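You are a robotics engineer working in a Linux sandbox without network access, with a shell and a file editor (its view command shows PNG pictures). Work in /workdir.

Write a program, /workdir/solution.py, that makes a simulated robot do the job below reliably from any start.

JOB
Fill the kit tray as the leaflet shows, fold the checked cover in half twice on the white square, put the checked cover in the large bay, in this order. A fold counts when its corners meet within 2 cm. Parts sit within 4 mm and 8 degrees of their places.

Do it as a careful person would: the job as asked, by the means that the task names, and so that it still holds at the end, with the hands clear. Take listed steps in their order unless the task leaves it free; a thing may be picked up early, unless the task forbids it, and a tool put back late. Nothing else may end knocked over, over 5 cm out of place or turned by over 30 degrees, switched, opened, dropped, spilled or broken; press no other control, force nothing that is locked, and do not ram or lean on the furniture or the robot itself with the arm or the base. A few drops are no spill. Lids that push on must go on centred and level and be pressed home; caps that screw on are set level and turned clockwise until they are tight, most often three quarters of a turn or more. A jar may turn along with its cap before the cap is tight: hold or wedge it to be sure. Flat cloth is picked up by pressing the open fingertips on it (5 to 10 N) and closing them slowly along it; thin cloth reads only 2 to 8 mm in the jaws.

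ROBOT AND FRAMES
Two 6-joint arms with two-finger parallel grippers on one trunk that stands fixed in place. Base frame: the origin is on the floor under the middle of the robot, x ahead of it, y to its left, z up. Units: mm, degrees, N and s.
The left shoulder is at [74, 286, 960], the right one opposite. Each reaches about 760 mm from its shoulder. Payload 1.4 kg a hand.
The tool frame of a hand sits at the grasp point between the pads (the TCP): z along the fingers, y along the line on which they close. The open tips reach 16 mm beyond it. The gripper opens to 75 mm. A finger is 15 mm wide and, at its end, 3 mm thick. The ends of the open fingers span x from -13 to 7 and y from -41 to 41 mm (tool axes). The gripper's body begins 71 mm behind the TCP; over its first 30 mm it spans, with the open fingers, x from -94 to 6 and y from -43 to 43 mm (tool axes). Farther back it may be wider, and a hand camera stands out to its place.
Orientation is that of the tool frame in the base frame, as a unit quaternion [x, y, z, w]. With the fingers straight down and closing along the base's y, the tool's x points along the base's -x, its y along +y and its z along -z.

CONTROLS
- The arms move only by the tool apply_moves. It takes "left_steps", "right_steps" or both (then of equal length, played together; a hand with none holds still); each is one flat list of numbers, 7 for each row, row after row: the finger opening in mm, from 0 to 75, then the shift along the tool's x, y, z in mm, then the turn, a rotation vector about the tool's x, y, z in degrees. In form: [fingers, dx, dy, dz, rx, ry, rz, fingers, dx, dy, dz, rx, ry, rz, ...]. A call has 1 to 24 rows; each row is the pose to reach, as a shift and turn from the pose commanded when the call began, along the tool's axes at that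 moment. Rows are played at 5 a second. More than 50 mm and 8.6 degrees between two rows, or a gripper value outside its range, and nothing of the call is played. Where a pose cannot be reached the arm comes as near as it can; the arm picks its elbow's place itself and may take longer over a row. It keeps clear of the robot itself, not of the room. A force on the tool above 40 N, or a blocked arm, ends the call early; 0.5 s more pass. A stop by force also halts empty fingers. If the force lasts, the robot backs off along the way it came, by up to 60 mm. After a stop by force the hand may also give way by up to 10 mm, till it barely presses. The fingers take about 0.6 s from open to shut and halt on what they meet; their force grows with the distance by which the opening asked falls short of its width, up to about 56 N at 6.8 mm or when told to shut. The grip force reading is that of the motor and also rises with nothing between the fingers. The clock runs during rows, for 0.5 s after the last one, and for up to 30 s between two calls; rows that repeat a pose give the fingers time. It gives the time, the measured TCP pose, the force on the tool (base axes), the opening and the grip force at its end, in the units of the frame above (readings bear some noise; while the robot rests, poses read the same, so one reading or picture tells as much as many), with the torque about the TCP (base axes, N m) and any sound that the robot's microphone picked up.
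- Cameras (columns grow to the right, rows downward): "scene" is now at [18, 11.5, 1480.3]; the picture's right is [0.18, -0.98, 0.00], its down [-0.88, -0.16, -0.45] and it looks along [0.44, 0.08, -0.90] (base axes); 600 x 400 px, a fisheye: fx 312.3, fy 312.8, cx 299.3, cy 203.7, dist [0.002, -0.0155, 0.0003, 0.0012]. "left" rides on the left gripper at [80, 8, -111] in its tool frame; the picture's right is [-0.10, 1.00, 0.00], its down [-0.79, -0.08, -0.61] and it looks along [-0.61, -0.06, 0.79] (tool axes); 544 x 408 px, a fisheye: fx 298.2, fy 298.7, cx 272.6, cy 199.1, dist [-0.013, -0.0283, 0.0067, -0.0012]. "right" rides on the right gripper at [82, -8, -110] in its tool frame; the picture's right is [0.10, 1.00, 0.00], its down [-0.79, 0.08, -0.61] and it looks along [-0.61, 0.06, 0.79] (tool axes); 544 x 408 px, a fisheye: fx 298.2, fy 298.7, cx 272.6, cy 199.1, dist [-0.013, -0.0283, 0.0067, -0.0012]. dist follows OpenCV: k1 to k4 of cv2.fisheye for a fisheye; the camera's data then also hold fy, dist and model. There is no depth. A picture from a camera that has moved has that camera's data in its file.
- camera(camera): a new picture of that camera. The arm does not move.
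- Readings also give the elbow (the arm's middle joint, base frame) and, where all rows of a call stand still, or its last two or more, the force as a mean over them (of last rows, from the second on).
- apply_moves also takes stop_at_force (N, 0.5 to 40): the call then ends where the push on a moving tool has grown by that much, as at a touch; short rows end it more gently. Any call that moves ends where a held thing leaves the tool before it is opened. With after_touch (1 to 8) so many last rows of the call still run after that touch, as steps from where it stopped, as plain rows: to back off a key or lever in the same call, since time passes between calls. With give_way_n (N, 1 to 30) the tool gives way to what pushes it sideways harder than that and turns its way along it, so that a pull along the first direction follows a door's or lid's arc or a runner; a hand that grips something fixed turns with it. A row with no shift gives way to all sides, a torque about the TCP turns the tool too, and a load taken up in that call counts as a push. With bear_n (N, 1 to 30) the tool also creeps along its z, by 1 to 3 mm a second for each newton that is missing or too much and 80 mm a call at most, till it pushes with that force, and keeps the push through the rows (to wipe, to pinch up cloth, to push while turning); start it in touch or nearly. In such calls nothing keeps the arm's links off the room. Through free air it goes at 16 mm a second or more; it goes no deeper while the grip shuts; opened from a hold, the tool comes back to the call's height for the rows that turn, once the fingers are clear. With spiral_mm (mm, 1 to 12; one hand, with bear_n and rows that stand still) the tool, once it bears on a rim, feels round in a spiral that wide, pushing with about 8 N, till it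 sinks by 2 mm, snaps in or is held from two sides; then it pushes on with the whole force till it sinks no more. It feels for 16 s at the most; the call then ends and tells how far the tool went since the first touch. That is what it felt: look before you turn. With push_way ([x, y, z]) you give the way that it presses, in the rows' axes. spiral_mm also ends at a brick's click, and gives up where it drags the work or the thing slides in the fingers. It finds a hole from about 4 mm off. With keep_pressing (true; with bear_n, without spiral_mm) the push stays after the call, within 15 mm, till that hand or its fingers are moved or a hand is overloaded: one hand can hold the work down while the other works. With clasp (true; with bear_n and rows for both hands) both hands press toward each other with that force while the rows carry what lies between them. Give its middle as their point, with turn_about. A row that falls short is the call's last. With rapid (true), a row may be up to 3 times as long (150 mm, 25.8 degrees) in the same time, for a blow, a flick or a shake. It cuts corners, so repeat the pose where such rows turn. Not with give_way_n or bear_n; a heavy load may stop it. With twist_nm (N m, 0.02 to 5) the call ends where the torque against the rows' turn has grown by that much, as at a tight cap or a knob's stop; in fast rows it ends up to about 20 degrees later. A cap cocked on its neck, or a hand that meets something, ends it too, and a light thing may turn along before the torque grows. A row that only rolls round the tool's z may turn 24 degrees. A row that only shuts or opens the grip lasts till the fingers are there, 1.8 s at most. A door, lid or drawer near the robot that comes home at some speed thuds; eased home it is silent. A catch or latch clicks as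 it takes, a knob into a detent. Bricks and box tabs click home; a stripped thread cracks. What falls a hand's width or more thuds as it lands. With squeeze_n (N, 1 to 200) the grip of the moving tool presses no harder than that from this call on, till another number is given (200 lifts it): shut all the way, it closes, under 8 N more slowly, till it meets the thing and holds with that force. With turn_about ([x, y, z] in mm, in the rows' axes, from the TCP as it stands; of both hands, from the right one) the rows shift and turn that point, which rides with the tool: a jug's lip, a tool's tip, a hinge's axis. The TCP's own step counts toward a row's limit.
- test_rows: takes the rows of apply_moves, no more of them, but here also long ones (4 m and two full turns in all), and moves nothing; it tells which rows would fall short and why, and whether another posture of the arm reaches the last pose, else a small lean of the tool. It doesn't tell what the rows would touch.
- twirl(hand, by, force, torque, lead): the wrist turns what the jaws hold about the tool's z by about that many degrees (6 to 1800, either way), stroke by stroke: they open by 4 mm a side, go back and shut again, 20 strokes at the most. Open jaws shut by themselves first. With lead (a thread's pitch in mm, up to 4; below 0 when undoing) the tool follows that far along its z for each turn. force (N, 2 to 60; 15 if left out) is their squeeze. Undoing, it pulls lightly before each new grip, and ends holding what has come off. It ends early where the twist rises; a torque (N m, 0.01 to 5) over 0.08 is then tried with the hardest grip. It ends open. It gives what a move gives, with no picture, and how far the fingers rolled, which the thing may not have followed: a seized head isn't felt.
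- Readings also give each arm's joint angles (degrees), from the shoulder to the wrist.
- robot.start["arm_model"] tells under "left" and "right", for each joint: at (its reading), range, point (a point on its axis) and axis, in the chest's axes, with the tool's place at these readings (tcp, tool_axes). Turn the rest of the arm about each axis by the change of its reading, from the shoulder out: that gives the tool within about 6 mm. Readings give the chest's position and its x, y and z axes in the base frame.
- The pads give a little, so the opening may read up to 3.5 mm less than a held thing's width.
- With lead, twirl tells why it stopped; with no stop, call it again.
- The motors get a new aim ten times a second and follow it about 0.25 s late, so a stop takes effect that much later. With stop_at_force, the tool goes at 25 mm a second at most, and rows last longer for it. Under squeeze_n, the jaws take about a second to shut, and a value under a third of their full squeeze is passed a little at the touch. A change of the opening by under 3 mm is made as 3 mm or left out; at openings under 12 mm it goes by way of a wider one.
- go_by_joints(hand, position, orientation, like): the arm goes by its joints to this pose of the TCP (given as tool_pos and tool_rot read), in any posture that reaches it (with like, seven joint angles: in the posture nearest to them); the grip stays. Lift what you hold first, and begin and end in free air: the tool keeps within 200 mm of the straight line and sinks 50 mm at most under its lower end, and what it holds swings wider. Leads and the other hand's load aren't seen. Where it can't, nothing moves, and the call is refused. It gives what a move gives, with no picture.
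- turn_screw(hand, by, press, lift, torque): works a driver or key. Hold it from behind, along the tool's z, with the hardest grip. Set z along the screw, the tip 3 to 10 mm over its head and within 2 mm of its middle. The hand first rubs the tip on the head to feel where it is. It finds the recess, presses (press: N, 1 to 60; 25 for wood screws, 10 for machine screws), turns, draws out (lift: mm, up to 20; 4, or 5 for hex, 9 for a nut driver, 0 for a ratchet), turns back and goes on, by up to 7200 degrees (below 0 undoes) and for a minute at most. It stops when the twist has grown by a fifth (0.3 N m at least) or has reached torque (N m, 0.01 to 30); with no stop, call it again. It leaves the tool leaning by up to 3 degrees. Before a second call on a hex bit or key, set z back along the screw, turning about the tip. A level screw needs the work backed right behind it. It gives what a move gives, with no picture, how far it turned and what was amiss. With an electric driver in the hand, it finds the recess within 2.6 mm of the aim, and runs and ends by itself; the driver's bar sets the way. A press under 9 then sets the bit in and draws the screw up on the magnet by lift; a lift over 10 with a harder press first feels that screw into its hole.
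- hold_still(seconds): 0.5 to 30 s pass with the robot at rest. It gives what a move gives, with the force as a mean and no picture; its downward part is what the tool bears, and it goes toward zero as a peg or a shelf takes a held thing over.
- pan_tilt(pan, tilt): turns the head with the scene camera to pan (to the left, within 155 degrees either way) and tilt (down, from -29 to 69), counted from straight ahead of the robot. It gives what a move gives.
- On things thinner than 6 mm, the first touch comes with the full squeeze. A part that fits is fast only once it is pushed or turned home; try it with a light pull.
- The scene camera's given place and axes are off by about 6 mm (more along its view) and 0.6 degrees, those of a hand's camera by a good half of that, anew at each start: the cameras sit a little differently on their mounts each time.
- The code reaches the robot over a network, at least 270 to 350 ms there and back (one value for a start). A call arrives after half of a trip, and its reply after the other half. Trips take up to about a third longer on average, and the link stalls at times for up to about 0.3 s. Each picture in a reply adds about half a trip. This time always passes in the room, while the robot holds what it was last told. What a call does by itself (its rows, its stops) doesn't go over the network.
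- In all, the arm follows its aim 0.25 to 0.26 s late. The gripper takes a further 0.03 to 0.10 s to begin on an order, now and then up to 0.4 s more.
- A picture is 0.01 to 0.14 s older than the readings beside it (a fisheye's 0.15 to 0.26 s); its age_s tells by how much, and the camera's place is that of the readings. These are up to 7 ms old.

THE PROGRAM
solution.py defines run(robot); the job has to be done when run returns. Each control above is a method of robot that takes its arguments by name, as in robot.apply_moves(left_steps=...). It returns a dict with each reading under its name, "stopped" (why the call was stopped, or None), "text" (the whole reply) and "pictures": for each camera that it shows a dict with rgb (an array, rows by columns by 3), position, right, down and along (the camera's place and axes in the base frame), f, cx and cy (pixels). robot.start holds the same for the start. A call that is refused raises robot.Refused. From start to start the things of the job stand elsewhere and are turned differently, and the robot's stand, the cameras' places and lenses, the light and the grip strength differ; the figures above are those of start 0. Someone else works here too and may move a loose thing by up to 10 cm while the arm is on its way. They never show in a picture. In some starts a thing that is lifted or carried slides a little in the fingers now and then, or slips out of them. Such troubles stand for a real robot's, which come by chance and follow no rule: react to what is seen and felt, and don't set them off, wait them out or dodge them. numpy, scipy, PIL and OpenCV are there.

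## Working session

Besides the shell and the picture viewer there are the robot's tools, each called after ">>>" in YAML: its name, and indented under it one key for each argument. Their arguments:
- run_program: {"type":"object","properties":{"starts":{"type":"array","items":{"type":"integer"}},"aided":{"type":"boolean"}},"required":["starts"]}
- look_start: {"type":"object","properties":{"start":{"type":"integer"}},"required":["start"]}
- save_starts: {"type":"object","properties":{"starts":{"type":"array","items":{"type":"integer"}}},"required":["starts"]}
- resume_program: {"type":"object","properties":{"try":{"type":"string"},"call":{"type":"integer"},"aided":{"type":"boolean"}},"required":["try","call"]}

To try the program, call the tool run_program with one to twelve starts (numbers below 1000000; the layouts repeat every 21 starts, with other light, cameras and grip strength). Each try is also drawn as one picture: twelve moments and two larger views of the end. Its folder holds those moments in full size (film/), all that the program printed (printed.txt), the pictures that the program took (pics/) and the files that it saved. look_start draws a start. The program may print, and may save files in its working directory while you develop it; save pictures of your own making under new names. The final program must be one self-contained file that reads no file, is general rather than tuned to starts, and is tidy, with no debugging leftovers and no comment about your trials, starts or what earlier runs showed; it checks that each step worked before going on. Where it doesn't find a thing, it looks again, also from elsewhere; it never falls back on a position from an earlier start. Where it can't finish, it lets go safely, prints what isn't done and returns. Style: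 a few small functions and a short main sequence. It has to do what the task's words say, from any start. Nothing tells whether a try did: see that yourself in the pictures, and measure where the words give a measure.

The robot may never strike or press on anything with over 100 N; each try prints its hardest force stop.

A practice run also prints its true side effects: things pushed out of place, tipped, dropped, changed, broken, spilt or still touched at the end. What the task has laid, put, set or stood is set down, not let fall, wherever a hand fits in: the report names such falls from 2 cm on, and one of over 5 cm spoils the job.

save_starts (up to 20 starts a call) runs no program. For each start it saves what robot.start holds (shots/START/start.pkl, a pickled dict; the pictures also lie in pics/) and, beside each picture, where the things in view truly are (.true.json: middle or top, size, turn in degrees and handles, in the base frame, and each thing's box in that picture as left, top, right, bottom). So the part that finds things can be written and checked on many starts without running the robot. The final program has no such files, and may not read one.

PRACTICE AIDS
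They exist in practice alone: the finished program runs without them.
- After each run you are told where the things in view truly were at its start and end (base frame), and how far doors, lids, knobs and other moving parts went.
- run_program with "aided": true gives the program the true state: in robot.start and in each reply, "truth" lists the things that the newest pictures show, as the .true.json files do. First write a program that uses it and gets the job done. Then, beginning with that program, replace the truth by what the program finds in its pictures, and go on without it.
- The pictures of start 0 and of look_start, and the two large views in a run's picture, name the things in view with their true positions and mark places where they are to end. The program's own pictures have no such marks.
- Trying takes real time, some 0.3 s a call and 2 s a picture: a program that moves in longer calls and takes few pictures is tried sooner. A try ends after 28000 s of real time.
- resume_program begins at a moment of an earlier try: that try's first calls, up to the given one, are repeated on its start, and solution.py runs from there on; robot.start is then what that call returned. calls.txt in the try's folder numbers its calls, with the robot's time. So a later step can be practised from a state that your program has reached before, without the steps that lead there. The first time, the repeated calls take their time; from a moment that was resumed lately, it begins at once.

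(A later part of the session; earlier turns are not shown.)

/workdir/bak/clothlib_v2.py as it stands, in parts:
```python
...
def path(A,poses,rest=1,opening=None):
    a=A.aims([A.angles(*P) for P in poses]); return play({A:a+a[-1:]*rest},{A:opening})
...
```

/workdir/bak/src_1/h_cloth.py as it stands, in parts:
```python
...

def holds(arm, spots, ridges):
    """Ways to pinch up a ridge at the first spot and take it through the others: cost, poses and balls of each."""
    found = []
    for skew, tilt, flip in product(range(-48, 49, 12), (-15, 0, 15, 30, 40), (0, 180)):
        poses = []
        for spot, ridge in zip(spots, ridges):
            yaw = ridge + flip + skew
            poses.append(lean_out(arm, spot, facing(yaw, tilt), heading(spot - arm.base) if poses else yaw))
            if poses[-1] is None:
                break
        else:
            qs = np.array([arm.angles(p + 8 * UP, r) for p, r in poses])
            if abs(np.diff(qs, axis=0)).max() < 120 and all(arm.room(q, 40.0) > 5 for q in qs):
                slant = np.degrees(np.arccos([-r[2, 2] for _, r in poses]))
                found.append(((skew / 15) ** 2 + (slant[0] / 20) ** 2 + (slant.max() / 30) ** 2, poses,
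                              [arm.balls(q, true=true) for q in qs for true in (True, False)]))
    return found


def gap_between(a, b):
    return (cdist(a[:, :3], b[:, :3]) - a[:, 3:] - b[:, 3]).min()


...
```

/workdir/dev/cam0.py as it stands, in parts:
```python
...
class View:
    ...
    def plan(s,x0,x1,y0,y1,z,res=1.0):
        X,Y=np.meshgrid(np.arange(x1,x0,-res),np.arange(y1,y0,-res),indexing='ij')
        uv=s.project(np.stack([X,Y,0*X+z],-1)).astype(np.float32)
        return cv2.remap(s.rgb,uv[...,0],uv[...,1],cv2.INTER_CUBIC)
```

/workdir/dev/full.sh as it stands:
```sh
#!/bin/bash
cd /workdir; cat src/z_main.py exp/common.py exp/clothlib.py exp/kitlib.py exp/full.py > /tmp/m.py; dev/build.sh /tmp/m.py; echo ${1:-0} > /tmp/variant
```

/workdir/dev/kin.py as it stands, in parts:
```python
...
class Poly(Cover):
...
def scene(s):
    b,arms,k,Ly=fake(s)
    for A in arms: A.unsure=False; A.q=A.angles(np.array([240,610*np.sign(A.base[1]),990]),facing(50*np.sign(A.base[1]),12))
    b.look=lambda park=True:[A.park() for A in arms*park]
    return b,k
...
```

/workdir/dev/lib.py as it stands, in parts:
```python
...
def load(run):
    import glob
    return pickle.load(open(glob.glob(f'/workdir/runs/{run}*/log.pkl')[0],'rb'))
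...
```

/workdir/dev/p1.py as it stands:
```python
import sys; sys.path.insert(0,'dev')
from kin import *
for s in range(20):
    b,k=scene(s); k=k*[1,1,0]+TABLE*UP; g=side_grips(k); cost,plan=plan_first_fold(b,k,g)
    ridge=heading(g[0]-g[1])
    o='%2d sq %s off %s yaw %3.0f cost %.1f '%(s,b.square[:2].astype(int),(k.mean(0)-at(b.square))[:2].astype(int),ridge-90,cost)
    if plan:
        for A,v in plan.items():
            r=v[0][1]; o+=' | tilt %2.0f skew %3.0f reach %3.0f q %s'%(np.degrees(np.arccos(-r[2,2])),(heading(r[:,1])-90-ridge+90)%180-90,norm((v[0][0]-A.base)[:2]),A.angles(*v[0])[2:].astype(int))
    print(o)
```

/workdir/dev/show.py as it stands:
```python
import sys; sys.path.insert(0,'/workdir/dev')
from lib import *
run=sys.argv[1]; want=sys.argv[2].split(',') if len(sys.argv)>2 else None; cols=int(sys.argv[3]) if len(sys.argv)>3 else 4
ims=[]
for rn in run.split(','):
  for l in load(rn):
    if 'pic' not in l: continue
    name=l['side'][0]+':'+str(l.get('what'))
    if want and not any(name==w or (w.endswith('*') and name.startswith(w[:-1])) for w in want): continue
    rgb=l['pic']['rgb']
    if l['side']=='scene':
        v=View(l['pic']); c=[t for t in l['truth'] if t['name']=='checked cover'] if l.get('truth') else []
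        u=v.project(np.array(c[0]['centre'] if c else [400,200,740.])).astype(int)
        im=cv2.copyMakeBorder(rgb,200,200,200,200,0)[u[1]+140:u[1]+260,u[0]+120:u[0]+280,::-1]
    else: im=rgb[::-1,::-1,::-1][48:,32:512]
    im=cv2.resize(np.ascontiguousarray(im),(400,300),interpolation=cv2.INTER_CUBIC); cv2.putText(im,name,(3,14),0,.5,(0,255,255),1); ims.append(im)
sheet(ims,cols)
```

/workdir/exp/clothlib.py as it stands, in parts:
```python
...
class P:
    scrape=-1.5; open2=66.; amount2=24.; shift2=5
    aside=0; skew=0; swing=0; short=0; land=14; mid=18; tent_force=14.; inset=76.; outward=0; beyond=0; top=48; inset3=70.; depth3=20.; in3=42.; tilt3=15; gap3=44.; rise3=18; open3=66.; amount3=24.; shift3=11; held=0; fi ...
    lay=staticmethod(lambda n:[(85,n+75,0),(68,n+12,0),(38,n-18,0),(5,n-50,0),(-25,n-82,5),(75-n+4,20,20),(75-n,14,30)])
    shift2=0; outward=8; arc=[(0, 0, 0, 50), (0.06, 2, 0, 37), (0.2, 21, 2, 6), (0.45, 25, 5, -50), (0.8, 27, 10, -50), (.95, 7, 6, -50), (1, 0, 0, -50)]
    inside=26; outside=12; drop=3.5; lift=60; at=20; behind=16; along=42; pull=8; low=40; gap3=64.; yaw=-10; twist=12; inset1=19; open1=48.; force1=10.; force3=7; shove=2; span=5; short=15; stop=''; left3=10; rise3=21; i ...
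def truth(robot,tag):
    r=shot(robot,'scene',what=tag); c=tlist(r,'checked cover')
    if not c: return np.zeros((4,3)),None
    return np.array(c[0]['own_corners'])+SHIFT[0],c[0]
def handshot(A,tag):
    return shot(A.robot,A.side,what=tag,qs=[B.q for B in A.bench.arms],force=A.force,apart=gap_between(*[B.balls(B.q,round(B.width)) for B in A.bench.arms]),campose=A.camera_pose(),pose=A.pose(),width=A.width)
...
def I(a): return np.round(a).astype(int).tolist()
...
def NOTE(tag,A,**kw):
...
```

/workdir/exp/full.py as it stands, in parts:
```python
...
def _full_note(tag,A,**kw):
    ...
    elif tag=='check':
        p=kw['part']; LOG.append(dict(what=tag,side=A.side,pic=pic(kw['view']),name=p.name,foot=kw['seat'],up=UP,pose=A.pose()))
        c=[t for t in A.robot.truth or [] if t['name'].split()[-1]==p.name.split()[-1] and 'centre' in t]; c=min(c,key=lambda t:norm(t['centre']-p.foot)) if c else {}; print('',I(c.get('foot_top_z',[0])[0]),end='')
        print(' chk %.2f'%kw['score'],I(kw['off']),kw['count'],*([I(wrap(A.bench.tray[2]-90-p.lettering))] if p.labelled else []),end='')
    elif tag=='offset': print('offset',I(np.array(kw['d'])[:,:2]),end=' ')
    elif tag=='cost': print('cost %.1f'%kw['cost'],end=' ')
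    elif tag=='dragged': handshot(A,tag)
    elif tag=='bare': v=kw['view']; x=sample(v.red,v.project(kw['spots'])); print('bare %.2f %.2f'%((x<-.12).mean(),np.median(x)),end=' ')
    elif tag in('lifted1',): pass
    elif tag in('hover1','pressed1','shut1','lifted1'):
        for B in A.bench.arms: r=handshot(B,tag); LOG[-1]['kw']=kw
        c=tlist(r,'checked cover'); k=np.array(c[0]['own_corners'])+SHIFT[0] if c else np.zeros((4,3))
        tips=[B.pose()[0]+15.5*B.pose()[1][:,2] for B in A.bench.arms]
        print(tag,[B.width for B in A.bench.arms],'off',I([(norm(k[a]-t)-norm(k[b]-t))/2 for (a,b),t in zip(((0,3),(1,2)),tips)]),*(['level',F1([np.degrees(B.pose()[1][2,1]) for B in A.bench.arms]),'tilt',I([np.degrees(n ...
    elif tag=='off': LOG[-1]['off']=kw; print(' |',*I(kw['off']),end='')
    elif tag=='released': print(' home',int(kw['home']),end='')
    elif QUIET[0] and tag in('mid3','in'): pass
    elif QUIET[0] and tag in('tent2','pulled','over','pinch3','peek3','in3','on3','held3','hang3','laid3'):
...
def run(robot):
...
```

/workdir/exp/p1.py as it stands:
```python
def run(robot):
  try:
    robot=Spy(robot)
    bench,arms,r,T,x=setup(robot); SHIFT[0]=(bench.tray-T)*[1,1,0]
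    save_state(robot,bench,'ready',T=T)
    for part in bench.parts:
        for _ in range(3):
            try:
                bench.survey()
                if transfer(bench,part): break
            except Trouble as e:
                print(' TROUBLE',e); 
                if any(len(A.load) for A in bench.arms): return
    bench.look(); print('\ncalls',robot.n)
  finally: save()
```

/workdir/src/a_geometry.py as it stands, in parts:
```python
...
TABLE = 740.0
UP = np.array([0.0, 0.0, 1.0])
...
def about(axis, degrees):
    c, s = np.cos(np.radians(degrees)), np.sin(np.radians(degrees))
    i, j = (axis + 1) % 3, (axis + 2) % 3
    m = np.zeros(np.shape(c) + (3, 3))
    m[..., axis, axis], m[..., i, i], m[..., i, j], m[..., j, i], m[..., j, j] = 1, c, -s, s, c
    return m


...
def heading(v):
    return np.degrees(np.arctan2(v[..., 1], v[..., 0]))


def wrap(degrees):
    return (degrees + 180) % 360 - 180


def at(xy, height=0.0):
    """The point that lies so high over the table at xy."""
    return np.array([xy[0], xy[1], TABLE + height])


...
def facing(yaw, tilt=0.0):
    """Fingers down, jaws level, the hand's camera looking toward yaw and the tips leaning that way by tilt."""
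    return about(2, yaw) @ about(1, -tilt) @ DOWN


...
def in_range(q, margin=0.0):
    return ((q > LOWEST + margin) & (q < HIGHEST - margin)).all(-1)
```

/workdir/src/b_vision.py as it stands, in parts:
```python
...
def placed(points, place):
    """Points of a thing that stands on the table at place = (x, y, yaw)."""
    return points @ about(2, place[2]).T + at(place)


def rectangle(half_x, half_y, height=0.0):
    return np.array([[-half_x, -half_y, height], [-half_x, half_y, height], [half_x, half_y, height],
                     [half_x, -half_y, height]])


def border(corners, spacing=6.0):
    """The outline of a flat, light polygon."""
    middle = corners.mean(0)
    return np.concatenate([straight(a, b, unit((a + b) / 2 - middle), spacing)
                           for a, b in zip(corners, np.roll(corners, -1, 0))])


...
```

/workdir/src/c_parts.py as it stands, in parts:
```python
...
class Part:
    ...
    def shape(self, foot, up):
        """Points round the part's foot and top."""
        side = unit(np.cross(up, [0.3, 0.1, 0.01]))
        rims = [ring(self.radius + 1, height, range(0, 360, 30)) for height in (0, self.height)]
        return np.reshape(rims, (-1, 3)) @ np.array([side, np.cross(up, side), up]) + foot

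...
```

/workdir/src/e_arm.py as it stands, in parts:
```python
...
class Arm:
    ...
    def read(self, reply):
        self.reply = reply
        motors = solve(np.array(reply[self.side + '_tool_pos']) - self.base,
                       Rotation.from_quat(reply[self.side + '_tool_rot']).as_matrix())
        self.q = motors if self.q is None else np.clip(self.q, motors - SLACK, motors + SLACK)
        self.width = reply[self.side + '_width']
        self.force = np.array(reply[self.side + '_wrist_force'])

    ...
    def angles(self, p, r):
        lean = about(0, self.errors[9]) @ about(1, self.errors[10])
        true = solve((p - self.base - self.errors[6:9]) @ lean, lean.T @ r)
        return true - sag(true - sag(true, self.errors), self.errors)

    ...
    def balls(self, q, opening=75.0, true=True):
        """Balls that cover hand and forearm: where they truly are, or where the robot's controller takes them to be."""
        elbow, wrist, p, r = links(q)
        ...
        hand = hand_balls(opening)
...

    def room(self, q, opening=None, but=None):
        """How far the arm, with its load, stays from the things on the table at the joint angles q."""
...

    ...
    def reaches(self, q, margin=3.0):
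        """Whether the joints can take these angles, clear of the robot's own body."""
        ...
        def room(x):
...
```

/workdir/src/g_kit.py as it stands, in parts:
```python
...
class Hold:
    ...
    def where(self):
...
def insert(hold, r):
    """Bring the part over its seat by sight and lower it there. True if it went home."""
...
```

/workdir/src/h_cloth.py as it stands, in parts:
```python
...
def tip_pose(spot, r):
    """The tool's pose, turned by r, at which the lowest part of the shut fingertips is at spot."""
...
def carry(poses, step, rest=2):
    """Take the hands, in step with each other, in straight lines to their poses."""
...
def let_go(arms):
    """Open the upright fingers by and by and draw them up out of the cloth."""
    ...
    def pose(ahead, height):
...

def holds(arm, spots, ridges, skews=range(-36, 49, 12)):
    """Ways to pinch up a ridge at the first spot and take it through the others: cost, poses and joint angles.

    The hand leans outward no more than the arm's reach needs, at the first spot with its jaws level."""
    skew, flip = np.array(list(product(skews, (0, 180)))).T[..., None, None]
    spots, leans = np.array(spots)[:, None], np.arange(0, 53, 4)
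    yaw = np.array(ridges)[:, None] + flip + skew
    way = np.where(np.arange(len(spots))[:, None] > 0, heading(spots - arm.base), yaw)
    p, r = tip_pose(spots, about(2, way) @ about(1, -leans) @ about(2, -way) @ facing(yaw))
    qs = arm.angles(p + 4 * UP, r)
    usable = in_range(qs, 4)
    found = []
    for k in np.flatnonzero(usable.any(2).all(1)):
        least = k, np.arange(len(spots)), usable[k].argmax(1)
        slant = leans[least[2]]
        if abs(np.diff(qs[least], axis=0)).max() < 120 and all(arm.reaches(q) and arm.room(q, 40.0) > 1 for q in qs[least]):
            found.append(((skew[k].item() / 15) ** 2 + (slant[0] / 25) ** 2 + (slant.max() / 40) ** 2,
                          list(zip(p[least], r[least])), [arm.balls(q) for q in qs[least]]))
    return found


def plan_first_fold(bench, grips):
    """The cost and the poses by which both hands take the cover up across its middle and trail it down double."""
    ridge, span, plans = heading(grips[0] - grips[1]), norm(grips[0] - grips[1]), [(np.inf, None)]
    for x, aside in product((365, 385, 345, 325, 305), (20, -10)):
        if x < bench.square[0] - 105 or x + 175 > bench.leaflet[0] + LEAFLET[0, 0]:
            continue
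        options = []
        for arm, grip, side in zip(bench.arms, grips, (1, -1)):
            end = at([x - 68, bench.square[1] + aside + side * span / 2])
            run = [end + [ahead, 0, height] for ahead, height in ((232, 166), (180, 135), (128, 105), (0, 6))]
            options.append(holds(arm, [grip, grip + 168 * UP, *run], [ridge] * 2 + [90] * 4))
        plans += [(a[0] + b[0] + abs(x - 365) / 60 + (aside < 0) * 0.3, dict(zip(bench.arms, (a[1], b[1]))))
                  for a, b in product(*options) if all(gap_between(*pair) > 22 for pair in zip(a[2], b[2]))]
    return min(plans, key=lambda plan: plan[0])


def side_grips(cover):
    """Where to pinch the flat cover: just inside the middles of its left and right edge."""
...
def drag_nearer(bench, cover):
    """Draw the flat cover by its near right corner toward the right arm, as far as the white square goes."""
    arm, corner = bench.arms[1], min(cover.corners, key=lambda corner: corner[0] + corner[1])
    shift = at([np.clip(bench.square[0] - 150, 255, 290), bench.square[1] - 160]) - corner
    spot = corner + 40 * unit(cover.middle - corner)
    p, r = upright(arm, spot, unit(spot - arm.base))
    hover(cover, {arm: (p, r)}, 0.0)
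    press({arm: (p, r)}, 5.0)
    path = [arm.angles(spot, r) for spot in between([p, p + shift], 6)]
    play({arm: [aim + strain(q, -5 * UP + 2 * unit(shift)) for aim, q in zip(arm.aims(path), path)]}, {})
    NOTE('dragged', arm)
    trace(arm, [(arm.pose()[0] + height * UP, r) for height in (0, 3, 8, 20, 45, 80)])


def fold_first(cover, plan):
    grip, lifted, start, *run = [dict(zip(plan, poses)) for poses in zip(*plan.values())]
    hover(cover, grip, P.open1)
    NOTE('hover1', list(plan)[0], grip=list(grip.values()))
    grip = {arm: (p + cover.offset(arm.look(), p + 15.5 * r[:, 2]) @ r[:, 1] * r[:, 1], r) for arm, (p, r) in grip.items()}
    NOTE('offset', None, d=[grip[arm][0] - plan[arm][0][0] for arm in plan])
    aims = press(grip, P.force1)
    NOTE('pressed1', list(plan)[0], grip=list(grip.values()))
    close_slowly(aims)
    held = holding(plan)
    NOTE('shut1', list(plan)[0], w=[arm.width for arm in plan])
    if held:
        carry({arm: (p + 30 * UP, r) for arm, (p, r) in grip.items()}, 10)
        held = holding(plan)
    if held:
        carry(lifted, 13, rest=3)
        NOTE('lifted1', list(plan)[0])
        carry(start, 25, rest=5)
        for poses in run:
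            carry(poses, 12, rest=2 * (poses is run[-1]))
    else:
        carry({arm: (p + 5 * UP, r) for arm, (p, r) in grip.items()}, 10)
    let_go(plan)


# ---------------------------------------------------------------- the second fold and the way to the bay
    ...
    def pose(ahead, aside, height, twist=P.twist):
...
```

>>> resume_program:
  try: "126_start3"
  call: 56
  aided: true

```text
start 3: the program ran to its end; ended at 230 s after 48 calls; force stops 0; side effects: none; picture: runs/145_start3/film.png
truly, at the start (base frame, mm): thread spool middle [481.0, -314.0, 768.0], turned 117.0 degrees; thread spool middle [351.0, -341.0, 768.0], turned -93.0 degrees; braid reel middle [497.0, -222.0, 760.0], turned -147.0 degrees; needle tube middle [494.0, 17.0, 769.0], turned -82.0 degrees; button tin middle [566.0, -44.0, 760.0], turned 125.0 degrees; pincushion middle [588.0, -196.0, 763.0], turned -35.0 degrees; checked cover middle [403.0, 288.0, 741.0], its own corners [[196.0, 367.0, 741.0], [320.0, 92.0, 742.0], [599.0, 211.0, 741.0], [475.0, 487.0, 741.0]], 100% lying open; white square top [385.0, 240.0, 740.0], turned -90.0 degrees; large bay top [325.0, -190.0, 745.0], turned -90.0 degrees; kit tray middle [325.0, -125.0, 758.0], turned -90.0 degrees; leaflet middle [727.0, 176.0, 873.0], turned -88.0 degrees
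truly, at the end (base frame, mm): thread spool middle [481.0, -314.0, 768.0], turned 117.0 degrees; thread spool middle [351.0, -341.0, 768.0], turned -93.0 degrees; braid reel middle [497.0, -222.0, 760.0], turned -147.0 degrees; needle tube middle [494.0, 17.0, 769.0], turned -82.0 degrees; button tin middle [566.0, -44.0, 760.0], turned 125.0 degrees; pincushion middle [588.0, -196.0, 763.0], turned -35.0 degrees; checked cover middle [355.0, 236.0, 743.0], its own corners [[384.0, 410.0, 742.0], [434.0, 111.0, 741.0], [439.0, 80.0, 741.0], [432.0, 382.0, 741.0]], 57% lying open; white square top [385.0, 240.0, 740.0], turned -90.0 degrees; large bay top [325.0, -190.0, 745.0], turned -90.0 degrees
{'stop': 'strip'}

cover 0 [303, 311] 0.91 [17, 46] cost 3.7 
cover 0 [303, 306] 0.93 [-17, 11] cost 1.8 hover1 [48.0, 48.2] off [-1, -4] offset [[0, 0], [4, 1]] pressed1 [48.0, 48.2] off [-2, 0] level -0.1 0.6 tilt [0, 12] yaw [-63, -255] shut1 [2.2, 2.2] off [-3, 1] 
cover 1 [159, 327] 0.85 [-19, 2] [[-48, 28], [-5, 31]]  [strip@48]
```

>>> resume_program:
  try: "126_start5"
  call: 56
  aided: true

```text
start 5: the program ran to its end; ended at 199 s after 38 calls; force stops 0; side effects: none; picture: runs/146_start5/film.png
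truly, at the start (base frame, mm): thread spool middle [564.0, -360.0, 768.0], turned 134.0 degrees; thread spool middle [559.0, -236.0, 768.0], turned -39.0 degrees; braid reel middle [644.0, -432.0, 760.0], turned 81.0 degrees; needle tube middle [513.0, -106.0, 769.0], turned -49.0 degrees; button tin middle [588.0, -77.0, 760.0], turned 104.0 degrees; pincushion middle [765.0, -247.0, 763.0], turned 34.0 degrees; checked cover middle [454.0, 188.0, 741.0], its own corners [[263.0, 300.0, 741.0], [340.0, 8.0, 742.0], [635.0, 80.0, 741.0], [557.0, 372.0, 741.0]], 100% lying open; white square top [435.0, 140.0, 740.0], turned -90.0 degrees; large bay top [375.0, -290.0, 745.0], turned -90.0 degrees; kit tray middle [375.0, -225.0, 758.0], turned -90.0 degrees
truly, at the end (base frame, mm): thread spool middle [564.0, -360.0, 768.0], turned 134.0 degrees; thread spool middle [559.0, -236.0, 768.0], turned -39.0 degrees; braid reel middle [644.0, -432.0, 760.0], turned 81.0 degrees; needle tube middle [513.0, -106.0, 769.0], turned -49.0 degrees; button tin middle [588.0, -77.0, 760.0], turned 104.0 degrees; pincushion middle [765.0, -247.0, 763.0], turned 34.0 degrees; checked cover middle [364.0, 164.0, 742.0], its own corners [[434.0, 315.0, 741.0], [420.0, 13.0, 741.0], [452.0, 21.0, 741.0], [431.0, 322.0, 743.0]], 56% lying open; white square top [435.0, 140.0, 740.0], turned -90.0 degrees; large bay top [375.0, -290.0, 745.0], turned -90.0 degrees; fabric roll middle [380.0, 905.0, 775.0], turned -90.0 degrees; fabric roll middle [455.0, 905.0, 775.0], turned -90.0 degrees
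{'stop': 'strip'}

cover 0 [306, 314] 0.91 [17, 47] cost 0.8 hover1 [48.0, 48.0] off [-4, -5] offset [[-3, -1], [5, 1]] pressed1 [48.0, 48.0] off [-8, -19] level 0.2 4.5 tilt [0, 14] yaw [-255, -254] shut1 [2.1, 2.2] off [-3, -7] 
cover 1 [165, 307] 0.89 [-67, 25] [[3, -7], [-32, -8]]  [strip@38]
```

```bash
cd /workdir; python3 dev/show.py 145,146 'l:pressed1,r:pressed1,l:shut1,r:shut1,s:cover' 4; ls runs/145_start3/film; sed -n 88,110p runs/145_start3/calls.txt | tr '\n' ';'
```

```text
00_121s.png
01_125s.png
02_132s.png
03_144s.png
04_155s.png
05_156s.png
06_170s.png
07_180s.png
08_203s.png
09_227s.png
10_228s.png
11_230s.png
88 182.8 s camera;89 192.8 s apply_moves;90 193.1 s camera;91 193.5 s camera;92 196.1 s apply_moves;93 199.7 s apply_moves;94 203.3 s apply_moves;95 205.2 s apply_moves;96 207.3 s apply_moves;97 211.3 s apply_moves;98 214.2 s apply_moves;99 219.0 s apply_moves;100 224.8 s apply_moves;101 227.3 s apply_moves;102 227.6 s camera;103 228.2 s camera;104 229.8 s hold_still;
```

View /workdir/m.png

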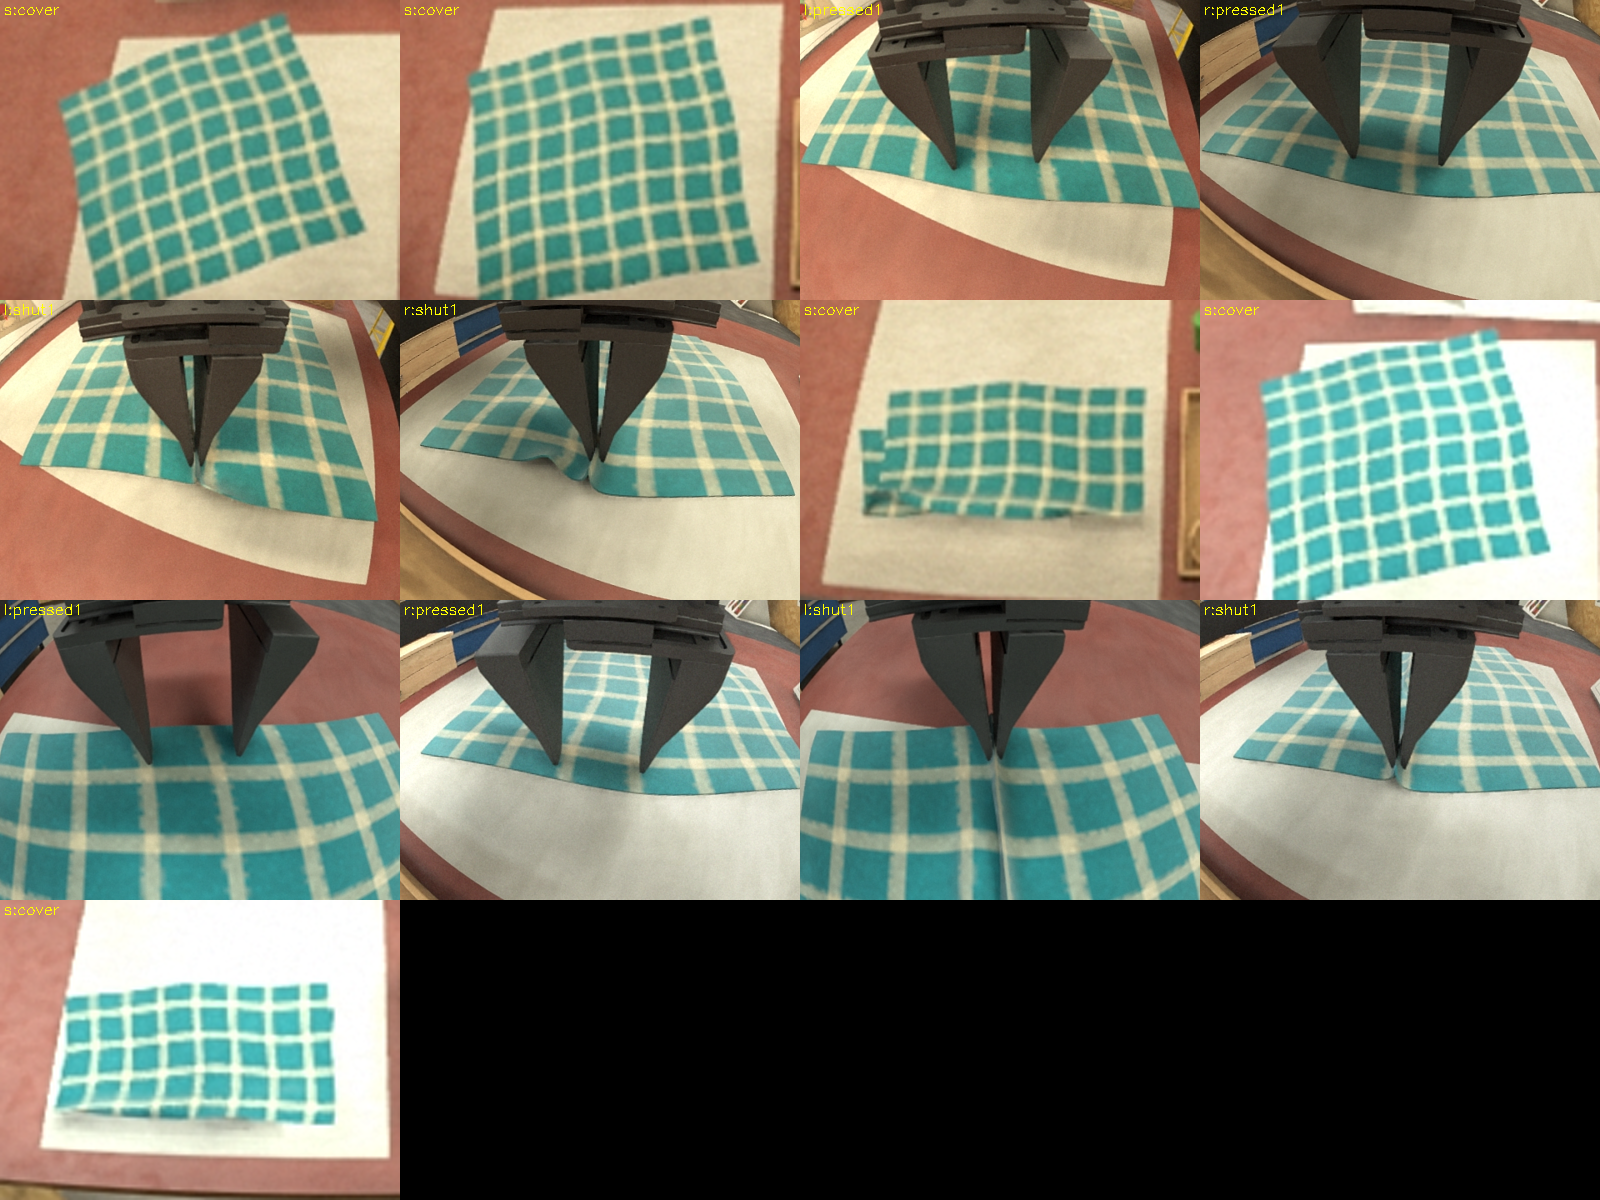

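```bash
cd /workdir; python3 - <<'E'
import cv2,numpy as np
ims=[cv2.imread(f'runs/145_start3/film/{n}.png') for n in('07_180s','08_203s','09_227s')]
print(ims[0].shape)
cv2.imwrite('m.png',np.hstack([cv2.resize(i,None,fx=500/i.shape[1],fy=500/i.shape[1],interpolation=cv2.INTER_AREA) for i in ims]))
E
cat > dev/p4.py <<'E'
import sys; sys.path.insert(0,'dev')
from lib import *
for l in load(sys.argv[1]):
    if l.get('what') in('hover1','pressed1','shut1'):
        i=l['side']=='right'; g=l['kw'].get('grip')
        print(l['what'],l['side'],'q',l['qs'][i].round(1),'f',l['force'], 'tip-goal',(l['pose'][0]+15.5*l['pose'][1][:,2]-g[i][0]-15.5*g[i][1][:,2]).round(1) if g else '', 'goal tilt %.0f'%np.degrees(np.arccos(-g[i][1][2,2])) if g else '')
E
python3 dev/p4.py 146
```

```text
(400, 640, 3)
hover1 left q [  9.8  27.7 110.7  41.7  -2.8  93.6] f [0.5 0.5 0.9] tip-goal [-0.5  1.5 53.8] goal tilt 0
hover1 right q [42.8 68.2 33.1 62.8 14.2 64.8] f [-1.4 -0.7  0.4] tip-goal [-3.9  8.5 59.6] goal tilt 16
pressed1 left q [  9.8  34.6 115.   30.3  -2.7  93.9] f [-0.5  0.6 16.1] tip-goal [-1.5  1.  -0.3] goal tilt 0
pressed1 right q [42.  81.2 23.7 67.7 13.9 65.4] f [-14.2 -10.7  15.2] tip-goal [-19.2 -15.  -15.3] goal tilt 16
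shut1 left q [  9.8  34.5 115.3  29.3  -3.1  93.9] f [ 0.3  0.2 15.5] tip-goal  
shut1 right q [41.8 78.3 26.8 64.4 14.  65.1] f [-21.4 -17.   20. ] tip-goal  
```

View /workdir/m.png

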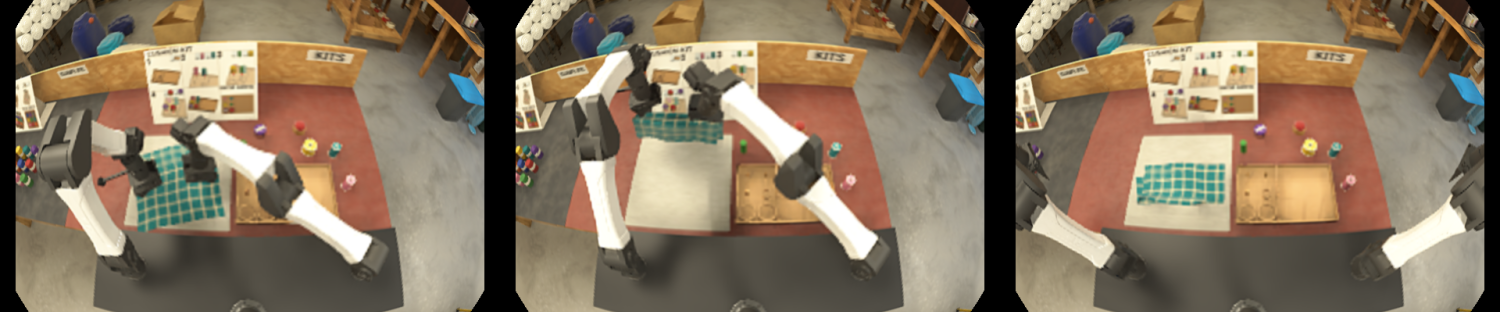

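```bash
cd /workdir; python3 - <<'E'
s=open('src/h_cloth.py').read()
s=s.replace("    usable = in_range(qs, 4)\n","    usable = in_range(qs, 4)\n    usable[:, 0] &= qs[:, 0, :, 2] > 38\n")
s=s.replace('''        carry(start, 25, rest=5)
        for poses in run:
            carry(poses, 12, rest=2 * (poses is run[-1]))
''','''        carry(start, 25, rest=5)
        NOTE('run1', list(plan)[0])
        for poses in run:
            carry(poses, 12, rest=2 * (poses is run[-1]))
            NOTE('run1', list(plan)[0])
''')
s=s.replace("    let_go(plan)\n","    let_go(plan)\n    NOTE('run1', list(plan)[0])\n")
open('src/h_cloth.py','w').write(s)
s=open('exp/full.py').read()
s=s.replace("    elif tag in('lifted1',): pass\n","""    elif tag in('lifted1','run1'):
        if P.watch:
            k,t=truth(A.robot,tag); handshot(A,tag); tips=np.array([B.pose()[0]+15.5*B.pose()[1][:,2] for B in A.bench.arms])
            print('\\n',tag,[B.width for B in A.bench.arms],I(tips-TABLE*UP),I(k[[0,3,1,2]]-tips[[0,0,1,1]]*[1,1,0]-TABLE*UP),end=' ')
""")
s=s.replace("    elif tag in('hover1','pressed1','shut1','lifted1'):","    elif tag=='hover1': pass\n    elif tag in('pressed1','shut1'):")
open('exp/full.py','w').write(s)
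s=open('exp/clothlib.py').read()
s=s.replace("inset1=19;","watch=0; inset1=19;")
open('exp/clothlib.py','w').write(s)
E
sed -i 's/g=side_grips(k); cost,plan=plan_first_fold(b,k,g)/c=Poly(k.mean(0),151,151); c.corners=k; c.outline=border(k,1.5)[:,0]; g=side_grips(c); cost,plan=plan_first_fold(b,g)/' dev/p1.py; python3 dev/p1.py | cut -c1-150
echo "[('126_start3','ready',3,{'stop':'strip','watch':1}),('126_start5','ready',3,{'stop':'strip','watch':1}),('126_start7','ready',3,{'stop':'strip'})]" > /tmp/resume; dev/full.sh
```

```text
 0 sq [435 140] off [16  6] yaw -13 cost 0.5  | tilt  0 skew   0 reach 422 q [87 43  0 74] | tilt  0 skew   0 reach 481 q [43 65  0 32]
 1 sq [435 190] off [26 10] yaw   3 cost 1.6  | tilt  0 skew   0 reach 397 q [98 38  0 81] | tilt 24 skew   0 reach 549 q [47 48 18 50]
 2 sq [385 290] off [-27  31] yaw  -9 cost 2.4  | tilt  0 skew   0 reach 353 q [104  35   0  49] | tilt 24 skew   0 reach 564 q [49 39  8 19]
 3 sq [385 240] off [12 49] yaw  24 cost 5.8  | tilt  0 skew   0 reach 304 q [126  25   0  84] | tilt 48 skew -12 reach 607 q [43 32 40 49]
 4 sq [485 290] off [23 20] yaw   9 cost inf 
 5 sq [435 140] off [13 50] yaw  15 cost 2.1  | tilt  0 skew   0 reach 355 q [114  30   0  94] | tilt 24 skew -12 reach 557 q [39 53 19 52]
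 6 sq [435 190] off [-22  10] yaw  -1 cost 0.8  | tilt  0 skew   0 reach 357 q [109  32   0  76] | tilt  8 skew   0 reach 510 q [43 59  5 40]
 7 sq [385 240] off [29 17] yaw  -3 cost 1.7  | tilt  0 skew   0 reach 372 q [102  36   0  66] | tilt 20 skew   0 reach 550 q [43 49 11 35]
 8 sq [385 240] off [25  0] yaw  11 cost 2.3  | tilt  0 skew   0 reach 331 q [118  28   0  81] | tilt 28 skew   0 reach 557 q [46 47 23 54]
 9 sq [435 140] off [-10  29] yaw   5 cost 0.5  | tilt  0 skew   0 reach 354 q [112  31   0  87] | tilt  4 skew   0 reach 506 q [38 65  3 49]
10 sq [385 240] off [-36  18] yaw   9 cost 1.4  | tilt  0 skew   0 reach 284 q [128  24   0  71] | tilt 16 skew   0 reach 529 q [47 52 11 43]
11 sq [335 240] off [ 9 48] yaw   8 cost 2.1  | tilt  0 skew   0 reach 292 q [125  25   0  65] | tilt 20 skew   0 reach 550 q [42 50 13 40]
12 sq [385 290] off [-13  25] yaw -15 cost 2.4  | tilt  0 skew   0 reach 374 q [97 38  0 47] | tilt 24 skew   0 reach 562 q [52 37  6 14]
13 sq [385 140] off [ 9 58] yaw  17 cost 0.9  | tilt  0 skew   0 reach 296 q [130  23   0  94] | tilt 16 skew   0 reach 529 q [42 58 14 61]
14 sq [385 240] off [-27   2] yaw   3 cost 1.1  | tilt  0 skew   0 reach 301 q [124  26   0  70] | tilt  8 skew   0 reach 512 q [40 60  4 37]
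15 sq [385 240] off [30 25] yaw -11 cost 1.7  | tilt  0 skew   0 reach 393 q [94 40  0 59] | tilt 20 skew   0 reach 548 q [48 44  8 25]
16 sq [385 190] off [-19  21] yaw  12 cost 1.4  | tilt  0 skew -12 reach 280 q [130  23   0  73] | tilt  8 skew   0 reach 509 q [45 59  6 51]
17 sq [385 140] off [-39   8] yaw   0 cost 0.5  | tilt  0 skew  -0 reach 286 q [129  23   0 -76] | tilt  0 skew   0 reach 427 q [76 48  0 38]
18 sq [385 190] off [18 12] yaw  18 cost 1.3  | tilt  0 skew   0 reach 305 q [127  24   0  94] | tilt 20 skew   0 reach 539 q [40 58 17 63]
19 sq [385 240] off [-4 22] yaw  -7 cost 1.4  | tilt  0 skew   0 reach 349 q [108  33   0  61] | tilt 16 skew   0 reach 530 q [50 48  7 27]
1980 solution.py
```

>>> resume_program:
  try: "126_start3"
  call: 56
  aided: true

```text
start 3: the program ran to its end; ended at 239 s after 59 calls; force stops 0; side effects: none; picture: runs/147_start3/film.png
truly, at the start (base frame, mm): thread spool middle [481.0, -314.0, 768.0], turned 117.0 degrees; thread spool middle [351.0, -341.0, 768.0], turned -93.0 degrees; braid reel middle [497.0, -222.0, 760.0], turned -147.0 degrees; needle tube middle [494.0, 17.0, 769.0], turned -82.0 degrees; button tin middle [566.0, -44.0, 760.0], turned 125.0 degrees; pincushion middle [588.0, -196.0, 763.0], turned -35.0 degrees; checked cover middle [403.0, 288.0, 741.0], its own corners [[196.0, 367.0, 741.0], [320.0, 92.0, 742.0], [599.0, 211.0, 741.0], [475.0, 487.0, 741.0]], 100% lying open; white square top [385.0, 240.0, 740.0], turned -90.0 degrees; large bay top [325.0, -190.0, 745.0], turned -90.0 degrees; kit tray middle [325.0, -125.0, 758.0], turned -90.0 degrees; leaflet middle [727.0, 176.0, 873.0], turned -88.0 degrees
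truly, at the end (base frame, mm): thread spool middle [481.0, -314.0, 768.0], turned 117.0 degrees; thread spool middle [351.0, -341.0, 768.0], turned -93.0 degrees; braid reel middle [497.0, -222.0, 760.0], turned -147.0 degrees; needle tube middle [494.0, 17.0, 769.0], turned -82.0 degrees; button tin middle [566.0, -44.0, 760.0], turned 125.0 degrees; pincushion middle [588.0, -196.0, 763.0], turned -35.0 degrees; checked cover middle [347.0, 230.0, 744.0], its own corners [[385.0, 402.0, 742.0], [416.0, 101.0, 741.0], [420.0, 70.0, 741.0], [432.0, 372.0, 741.0]], 53% lying open; white square top [385.0, 240.0, 740.0], turned -90.0 degrees; large bay top [325.0, -190.0, 745.0], turned -90.0 degrees
{'stop': 'strip', 'watch': 1}

cover 0 [303, 311] 0.91 [17, 46] cost 4.2 
cover 0 [304, 307] 0.93 [-17, 8] cost 2.0 offset [[-2, -1], [4, 1]] pressed1 [47.7, 48.2] off [-3, 1] level -0.5 0.4 tilt [1, 16] yaw [-64, -256] shut1 [2.8, 2.2] off [-2, 8] 
 lifted1 [2.7, 2.2] [[327, 375, 167], [390, 134, 174]] [[-18, 39, 65], [-2, 8, 33], [1, -10, 44], [12, -41, 62]] 
 run1 [2.7, 2.1] [[530, 360, 162], [524, 114, 162]] [[2, 47, 62], [15, 14, 30], [1, -7, 28], [2, -40, 45]] 
 run1 [2.7, 2.1] [[476, 361, 133], [473, 111, 132]] [[2, 46, 32], [13, 13, 1], [-6, -4, 1], [2, -38, 17]] 
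 run1 [2.7, 2.1] [[425, 361, 105], [423, 113, 101]] [[3, 48, 4], [63, 15, 1], [45, -2, 1], [41, -38, 1]] 
 run1 [2.7, 2.1] [[296, 360, 7], [300, 112, 11]] [[88, 47, 2], [133, 17, 1], [115, -6, 1], [117, -38, 1]] 
 run1 [25.1, 23.9] [[304, 362, 98], [303, 115, 99]] [[78, 45, 2], [125, 15, 1], [110, -10, 1], [114, -41, 1]] 
cover None [152, 328] 0.85 [-26, -5] 
cover 1 [152, 327] 0.85 [-26, -5] [[-47, 30], [-4, 31]]  [strip@59]
```

```bash
cd /workdir; python3 - <<'E'
s=open('src/h_cloth.py').read()
a=s.index('def holds('); b=s.index('def plan_first_fold')
s=s[:a]+'''def holds(arm, spots, ridges):
    """Ways to pinch up a ridge at the first spot and take it through the others: cost, poses and joint angles.

    The hand leans outward no more than the arm's reach needs; at the first spot its jaws are level and square."""
    skew, flip = np.array(list(product(range(-24, 25, 12), (0, 180)))).T[..., None, None]
    spots, leans, aloft = np.array(spots)[:, None], np.arange(0, 53, 4), np.arange(len(spots))[:, None] > 0
    yaw = np.array(ridges)[:, None] + flip + skew * aloft
    way = np.where(aloft, heading(spots - arm.base), yaw)
    p, r = tip_pose(spots, about(2, way) @ about(1, -leans) @ about(2, -way) @ facing(yaw))
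    qs = arm.angles(p + 4 * UP, r)
    usable = in_range(qs, 4) & (aloft | (qs[..., 2] > 36))
    found = []
    for k in np.flatnonzero(usable.any(2).all(1)):
        least = k, np.arange(len(spots)), usable[k].argmax(1)
        slant = leans[least[2]]
        if abs(np.diff(qs[least], axis=0)).max() < 120 and all(arm.reaches(q) and arm.room(q, 40.0) > 1 for q in qs[least]):
            found.append(((skew[k].item() / 12) ** 2 + (slant[0] / 25) ** 2 + (slant.max() / 40) ** 2,
                          list(zip(p[least], r[least])), [arm.balls(q) for q in qs[least]]))
    return found


'''+s[b:]
open('src/h_cloth.py','w').write(s)
E
cat > dev/p1.py <<'E'
import sys; sys.path.insert(0,'dev')
from kin import *
def row(s,k,b):
    c=Poly(k.mean(0),151,151); c.corners=k; c.outline=border(k,1.5)[:,0]; g=side_grips(c); cost,plan=plan_first_fold(b,g)
    ridge=heading(g[0]-g[1])
    o='%2d sq %s off %s yaw %3.0f cost %.1f '%(s,b.square[:2].astype(int),(k.mean(0)-at(b.square))[:2].astype(int),ridge-90,cost)
    if plan:
        for A,v in plan.items():
            r=v[0][1]; o+=' | tilt %2.0f yaw %3.0f run %3.0f q %s'%(np.degrees(np.arccos(-r[2,2])),wrap(heading(r[:,1])-90),wrap(heading(v[-1][1][:,1])-90),A.angles(*v[0])[2:].astype(int))
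        o+=' end %s'%np.mean([v[-1][0][:2] for v in plan.values()],0).round()
    print(o)
for s in range(20):
    b,k=scene(s); k=k*[1,1,0]+TABLE*UP; row(s,k,b)
    if s==3: row(s,placed(rectangle(151,151),[368,248,13])[::-1],b)
    if s==4: row(s,placed(rectangle(151,151),[456,265,-6])[::-1],b)
E
python3 dev/p1.py
```

```text
 0 sq [435 140] off [16  6] yaw -13 cost 0.5  | tilt  0 yaw  77 run  90 q [87 43  0 74] | tilt  0 yaw  77 run  90 q [43 65  0 32] end [297. 160.]
 1 sq [435 190] off [26 10] yaw   3 cost 1.3  | tilt  0 yaw  93 run  90 q [98 38  0 81] | tilt 20 yaw  93 run  90 q [37 55 15 49] end [297. 210.]
 2 sq [385 290] off [-27  31] yaw  -9 cost 2.4  | tilt  0 yaw  81 run  90 q [104  35   0  49] | tilt 24 yaw  81 run  89 q [49 39  8 19] end [296. 312.]
 3 sq [385 240] off [12 49] yaw  24 cost inf 
 3 sq [385 240] off [-17   8] yaw  13 cost 1.7  | tilt  0 yaw 103 run  90 q [129  23   0  79] | tilt 20 yaw 103 run  90 q [46 51 15 51] end [297. 260.]
 4 sq [485 290] off [23 20] yaw   9 cost inf 
 4 sq [485 290] off [-28 -25] yaw  -6 cost inf 
 5 sq [435 140] off [13 50] yaw  15 cost 2.3  | tilt  0 yaw 105 run  90 q [114  30   0  94] | tilt 32 yaw 105 run  90 q [41 53 29 66] end [297. 160.]
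 6 sq [435 190] off [-22  10] yaw  -1 cost 0.8  | tilt  0 yaw  89 run  90 q [109  32   0  76] | tilt  8 yaw  89 run  90 q [43 59  5 40] end [297. 210.]
 7 sq [385 240] off [29 17] yaw  -3 cost 1.7  | tilt  0 yaw  87 run  90 q [102  36   0  66] | tilt 20 yaw  87 run  90 q [43 49 11 35] end [297. 260.]
 8 sq [385 240] off [25  0] yaw  11 cost 1.9  | tilt  0 yaw 101 run  90 q [118  28   0  81] | tilt 24 yaw 101 run  90 q [37 54 19 53] end [297. 260.]
 9 sq [435 140] off [-10  29] yaw   5 cost 0.5  | tilt  0 yaw  95 run  90 q [112  31   0  87] | tilt  4 yaw  95 run  90 q [38 65  3 49] end [297. 160.]
10 sq [385 240] off [-36  18] yaw   9 cost 1.4  | tilt  0 yaw  99 run  90 q [128  24   0  71] | tilt 16 yaw  99 run  90 q [47 52 11 43] end [297. 260.]
11 sq [335 240] off [ 9 48] yaw   8 cost 2.1  | tilt  0 yaw  98 run  90 q [125  25   0  65] | tilt 20 yaw  98 run  90 q [42 50 13 40] end [257. 260.]
12 sq [385 290] off [-13  25] yaw -15 cost 2.1  | tilt  0 yaw  75 run  90 q [97 38  0 47] | tilt 20 yaw  75 run  89 q [37 49  5 14] end [296. 312.]
13 sq [385 140] off [ 9 58] yaw  17 cost 0.9  | tilt  0 yaw 107 run  90 q [130  23   0  94] | tilt 16 yaw 107 run  90 q [42 58 14 61] end [297. 160.]
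14 sq [385 240] off [-27   2] yaw   3 cost 1.1  | tilt  0 yaw  93 run  90 q [124  26   0  70] | tilt  8 yaw  93 run  90 q [40 60  4 37] end [297. 260.]
15 sq [385 240] off [30 25] yaw -11 cost 1.7  | tilt  0 yaw  79 run  90 q [94 40  0 59] | tilt 20 yaw  79 run  90 q [48 44  8 25] end [297. 260.]
16 sq [385 190] off [-19  21] yaw  12 cost 1.8  | tilt  0 yaw 102 run  78 q [132  22   0  85] | tilt  8 yaw 102 run  90 q [45 59  6 51] end [297. 210.]
17 sq [385 140] off [-39   8] yaw   0 cost 0.5  | tilt  0 yaw -90 run -90 q [129  23   0 -76] | tilt  0 yaw  90 run  90 q [76 48  0 38] end [297. 160.]
18 sq [385 190] off [18 12] yaw  18 cost 1.3  | tilt  0 yaw 108 run  90 q [127  24   0  94] | tilt 20 yaw 108 run  90 q [40 58 17 63] end [297. 210.]
19 sq [385 240] off [-4 22] yaw  -7 cost 1.4  | tilt  0 yaw  83 run  90 q [108  33   0  61] | tilt 16 yaw  83 run  90 q [50 48  7 27] end [297. 260.]
```

```bash
cd /workdir; sed -i 's/product(range(-24, 25, 12), (0, 180))/product(range(-48, 25, 12), (0, 180))/' src/h_cloth.py; cat > dev/p5.py <<'E'
import sys; sys.path.insert(0,'dev')
exec(open('dev/p1.py').read().split('for s in range')[0])
b,k=scene(4); print(b.leaflet)
for m in ([456,265,-6],[455,265,8],[445,255,-8],[435,260,-10]): row(4,placed(rectangle(151,151),m)[::-1],b)
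A=b.arms[1]
for spot in ([549,148,906],[497,148,875],[445,148,845],[317,148,746],[549,133,906],[520,148,890]):
    print(spot,[(sk,next((t for t in range(0,70,4) if in_range(A.angles(*tip_pose(np.array(spot,float),about(2,heading(spot-A.base))@about(1,-t)@about(2,-heading(spot-A.base))@facing(90+sk))),4)),None)) for sk in(-24,0,24)])
E
python3 dev/p5.py
```

```text
[815. 200.   0.]
 4 sq [485 290] off [-28 -25] yaw  -6 cost inf 
 4 sq [485 290] off [-30 -25] yaw   8 cost inf 
 4 sq [485 290] off [-40 -35] yaw  -8 cost 3.0  | tilt  0 yaw  82 run  90 q [88 42  0 64] | tilt 24 yaw  82 run  89 q [47 42 13 32] end [316. 312.]
 4 sq [485 290] off [-50 -30] yaw -10 cost 2.8  | tilt  0 yaw  80 run  90 q [89 42  0 61] | tilt 20 yaw  80 run  89 q [40 49  9 28] end [316. 312.]
[549, 148, 906] [(-24, 48), (0, 48), (24, 44)]
[497, 148, 875] [(-24, 40), (0, 36), (24, 32)]
[445, 148, 845] [(-24, 28), (0, 28), (24, 24)]
[317, 148, 746] [(-24, 8), (0, 8), (24, 4)]
[549, 133, 906] [(-24, 48), (0, 44), (24, 40)]
[520, 148, 890] [(-24, 44), (0, 40), (24, 36)]
```

```bash
cd /workdir; sed -i 's/product(range(-48, 25, 12), (0, 180))/product(range(-24, 25, 12), (0, 180))/' src/h_cloth.py; python3 - <<'E'
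s=open('src/h_cloth.py').read()
s=s.replace("at([np.clip(bench.square[0] - 150, 255, 290), bench.square[1] - 160]) - corner","at([255, bench.square[1] - 155]) - corner")
s=s.replace("toward the right arm, as far as the white square goes.","toward the right arm.")
open('src/h_cloth.py','w').write(s)
E
echo "[('126_start3','ready',3,{'stop':'strip'}),('126_start5','ready',3,{'stop':'strip'}),('126_start7','ready',3,{'stop':'strip'})]" > /tmp/resume; dev/full.sh
```

```text
1979 solution.py
```

>>> resume_program:
  try: "126_start3"
  call: 56
  aided: true

```text
start 3: the program ran to its end; ended at 226 s after 49 calls; force stops 0; side effects: none; picture: runs/148_start3/film.png
truly, at the start (base frame, mm): thread spool middle [481.0, -314.0, 768.0], turned 117.0 degrees; thread spool middle [351.0, -341.0, 768.0], turned -93.0 degrees; braid reel middle [497.0, -222.0, 760.0], turned -147.0 degrees; needle tube middle [494.0, 17.0, 769.0], turned -82.0 degrees; button tin middle [566.0, -44.0, 760.0], turned 125.0 degrees; pincushion middle [588.0, -196.0, 763.0], turned -35.0 degrees; checked cover middle [403.0, 288.0, 741.0], its own corners [[196.0, 367.0, 741.0], [320.0, 92.0, 742.0], [599.0, 211.0, 741.0], [475.0, 487.0, 741.0]], 100% lying open; white square top [385.0, 240.0, 740.0], turned -90.0 degrees; large bay top [325.0, -190.0, 745.0], turned -90.0 degrees; kit tray middle [325.0, -125.0, 758.0], turned -90.0 degrees; leaflet middle [727.0, 176.0, 873.0], turned -88.0 degrees
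truly, at the end (base frame, mm): thread spool middle [481.0, -314.0, 768.0], turned 117.0 degrees; thread spool middle [351.0, -341.0, 768.0], turned -93.0 degrees; braid reel middle [497.0, -222.0, 760.0], turned -147.0 degrees; needle tube middle [494.0, 17.0, 769.0], turned -82.0 degrees; button tin middle [566.0, -44.0, 760.0], turned 125.0 degrees; pincushion middle [588.0, -196.0, 763.0], turned -35.0 degrees; checked cover middle [365.0, 235.0, 742.0], its own corners [[430.0, 395.0, 742.0], [440.0, 93.0, 741.0], [444.0, 88.0, 742.0], [431.0, 390.0, 743.0]], 54% lying open; white square top [385.0, 240.0, 740.0], turned -90.0 degrees; large bay top [325.0, -190.0, 745.0], turned -90.0 degrees
{'stop': 'strip'}

cover 0 [303, 311] 0.91 [17, 46] cost inf 
cover 0 [304, 308] 0.92 [-16, 15] cost 2.4 offset [[-1, 0], [4, 1]] pressed1 [48.0, 48.2] off [-2, -2] level -0.3 0.8 tilt [0, 15] yaw [-76, -255] shut1 [2.7, 2.5] off [1, -1] 
cover 1 [147, 310] 0.88 [-13, -3] [[-1, 5], [-4, 5]]  [strip@49]
```

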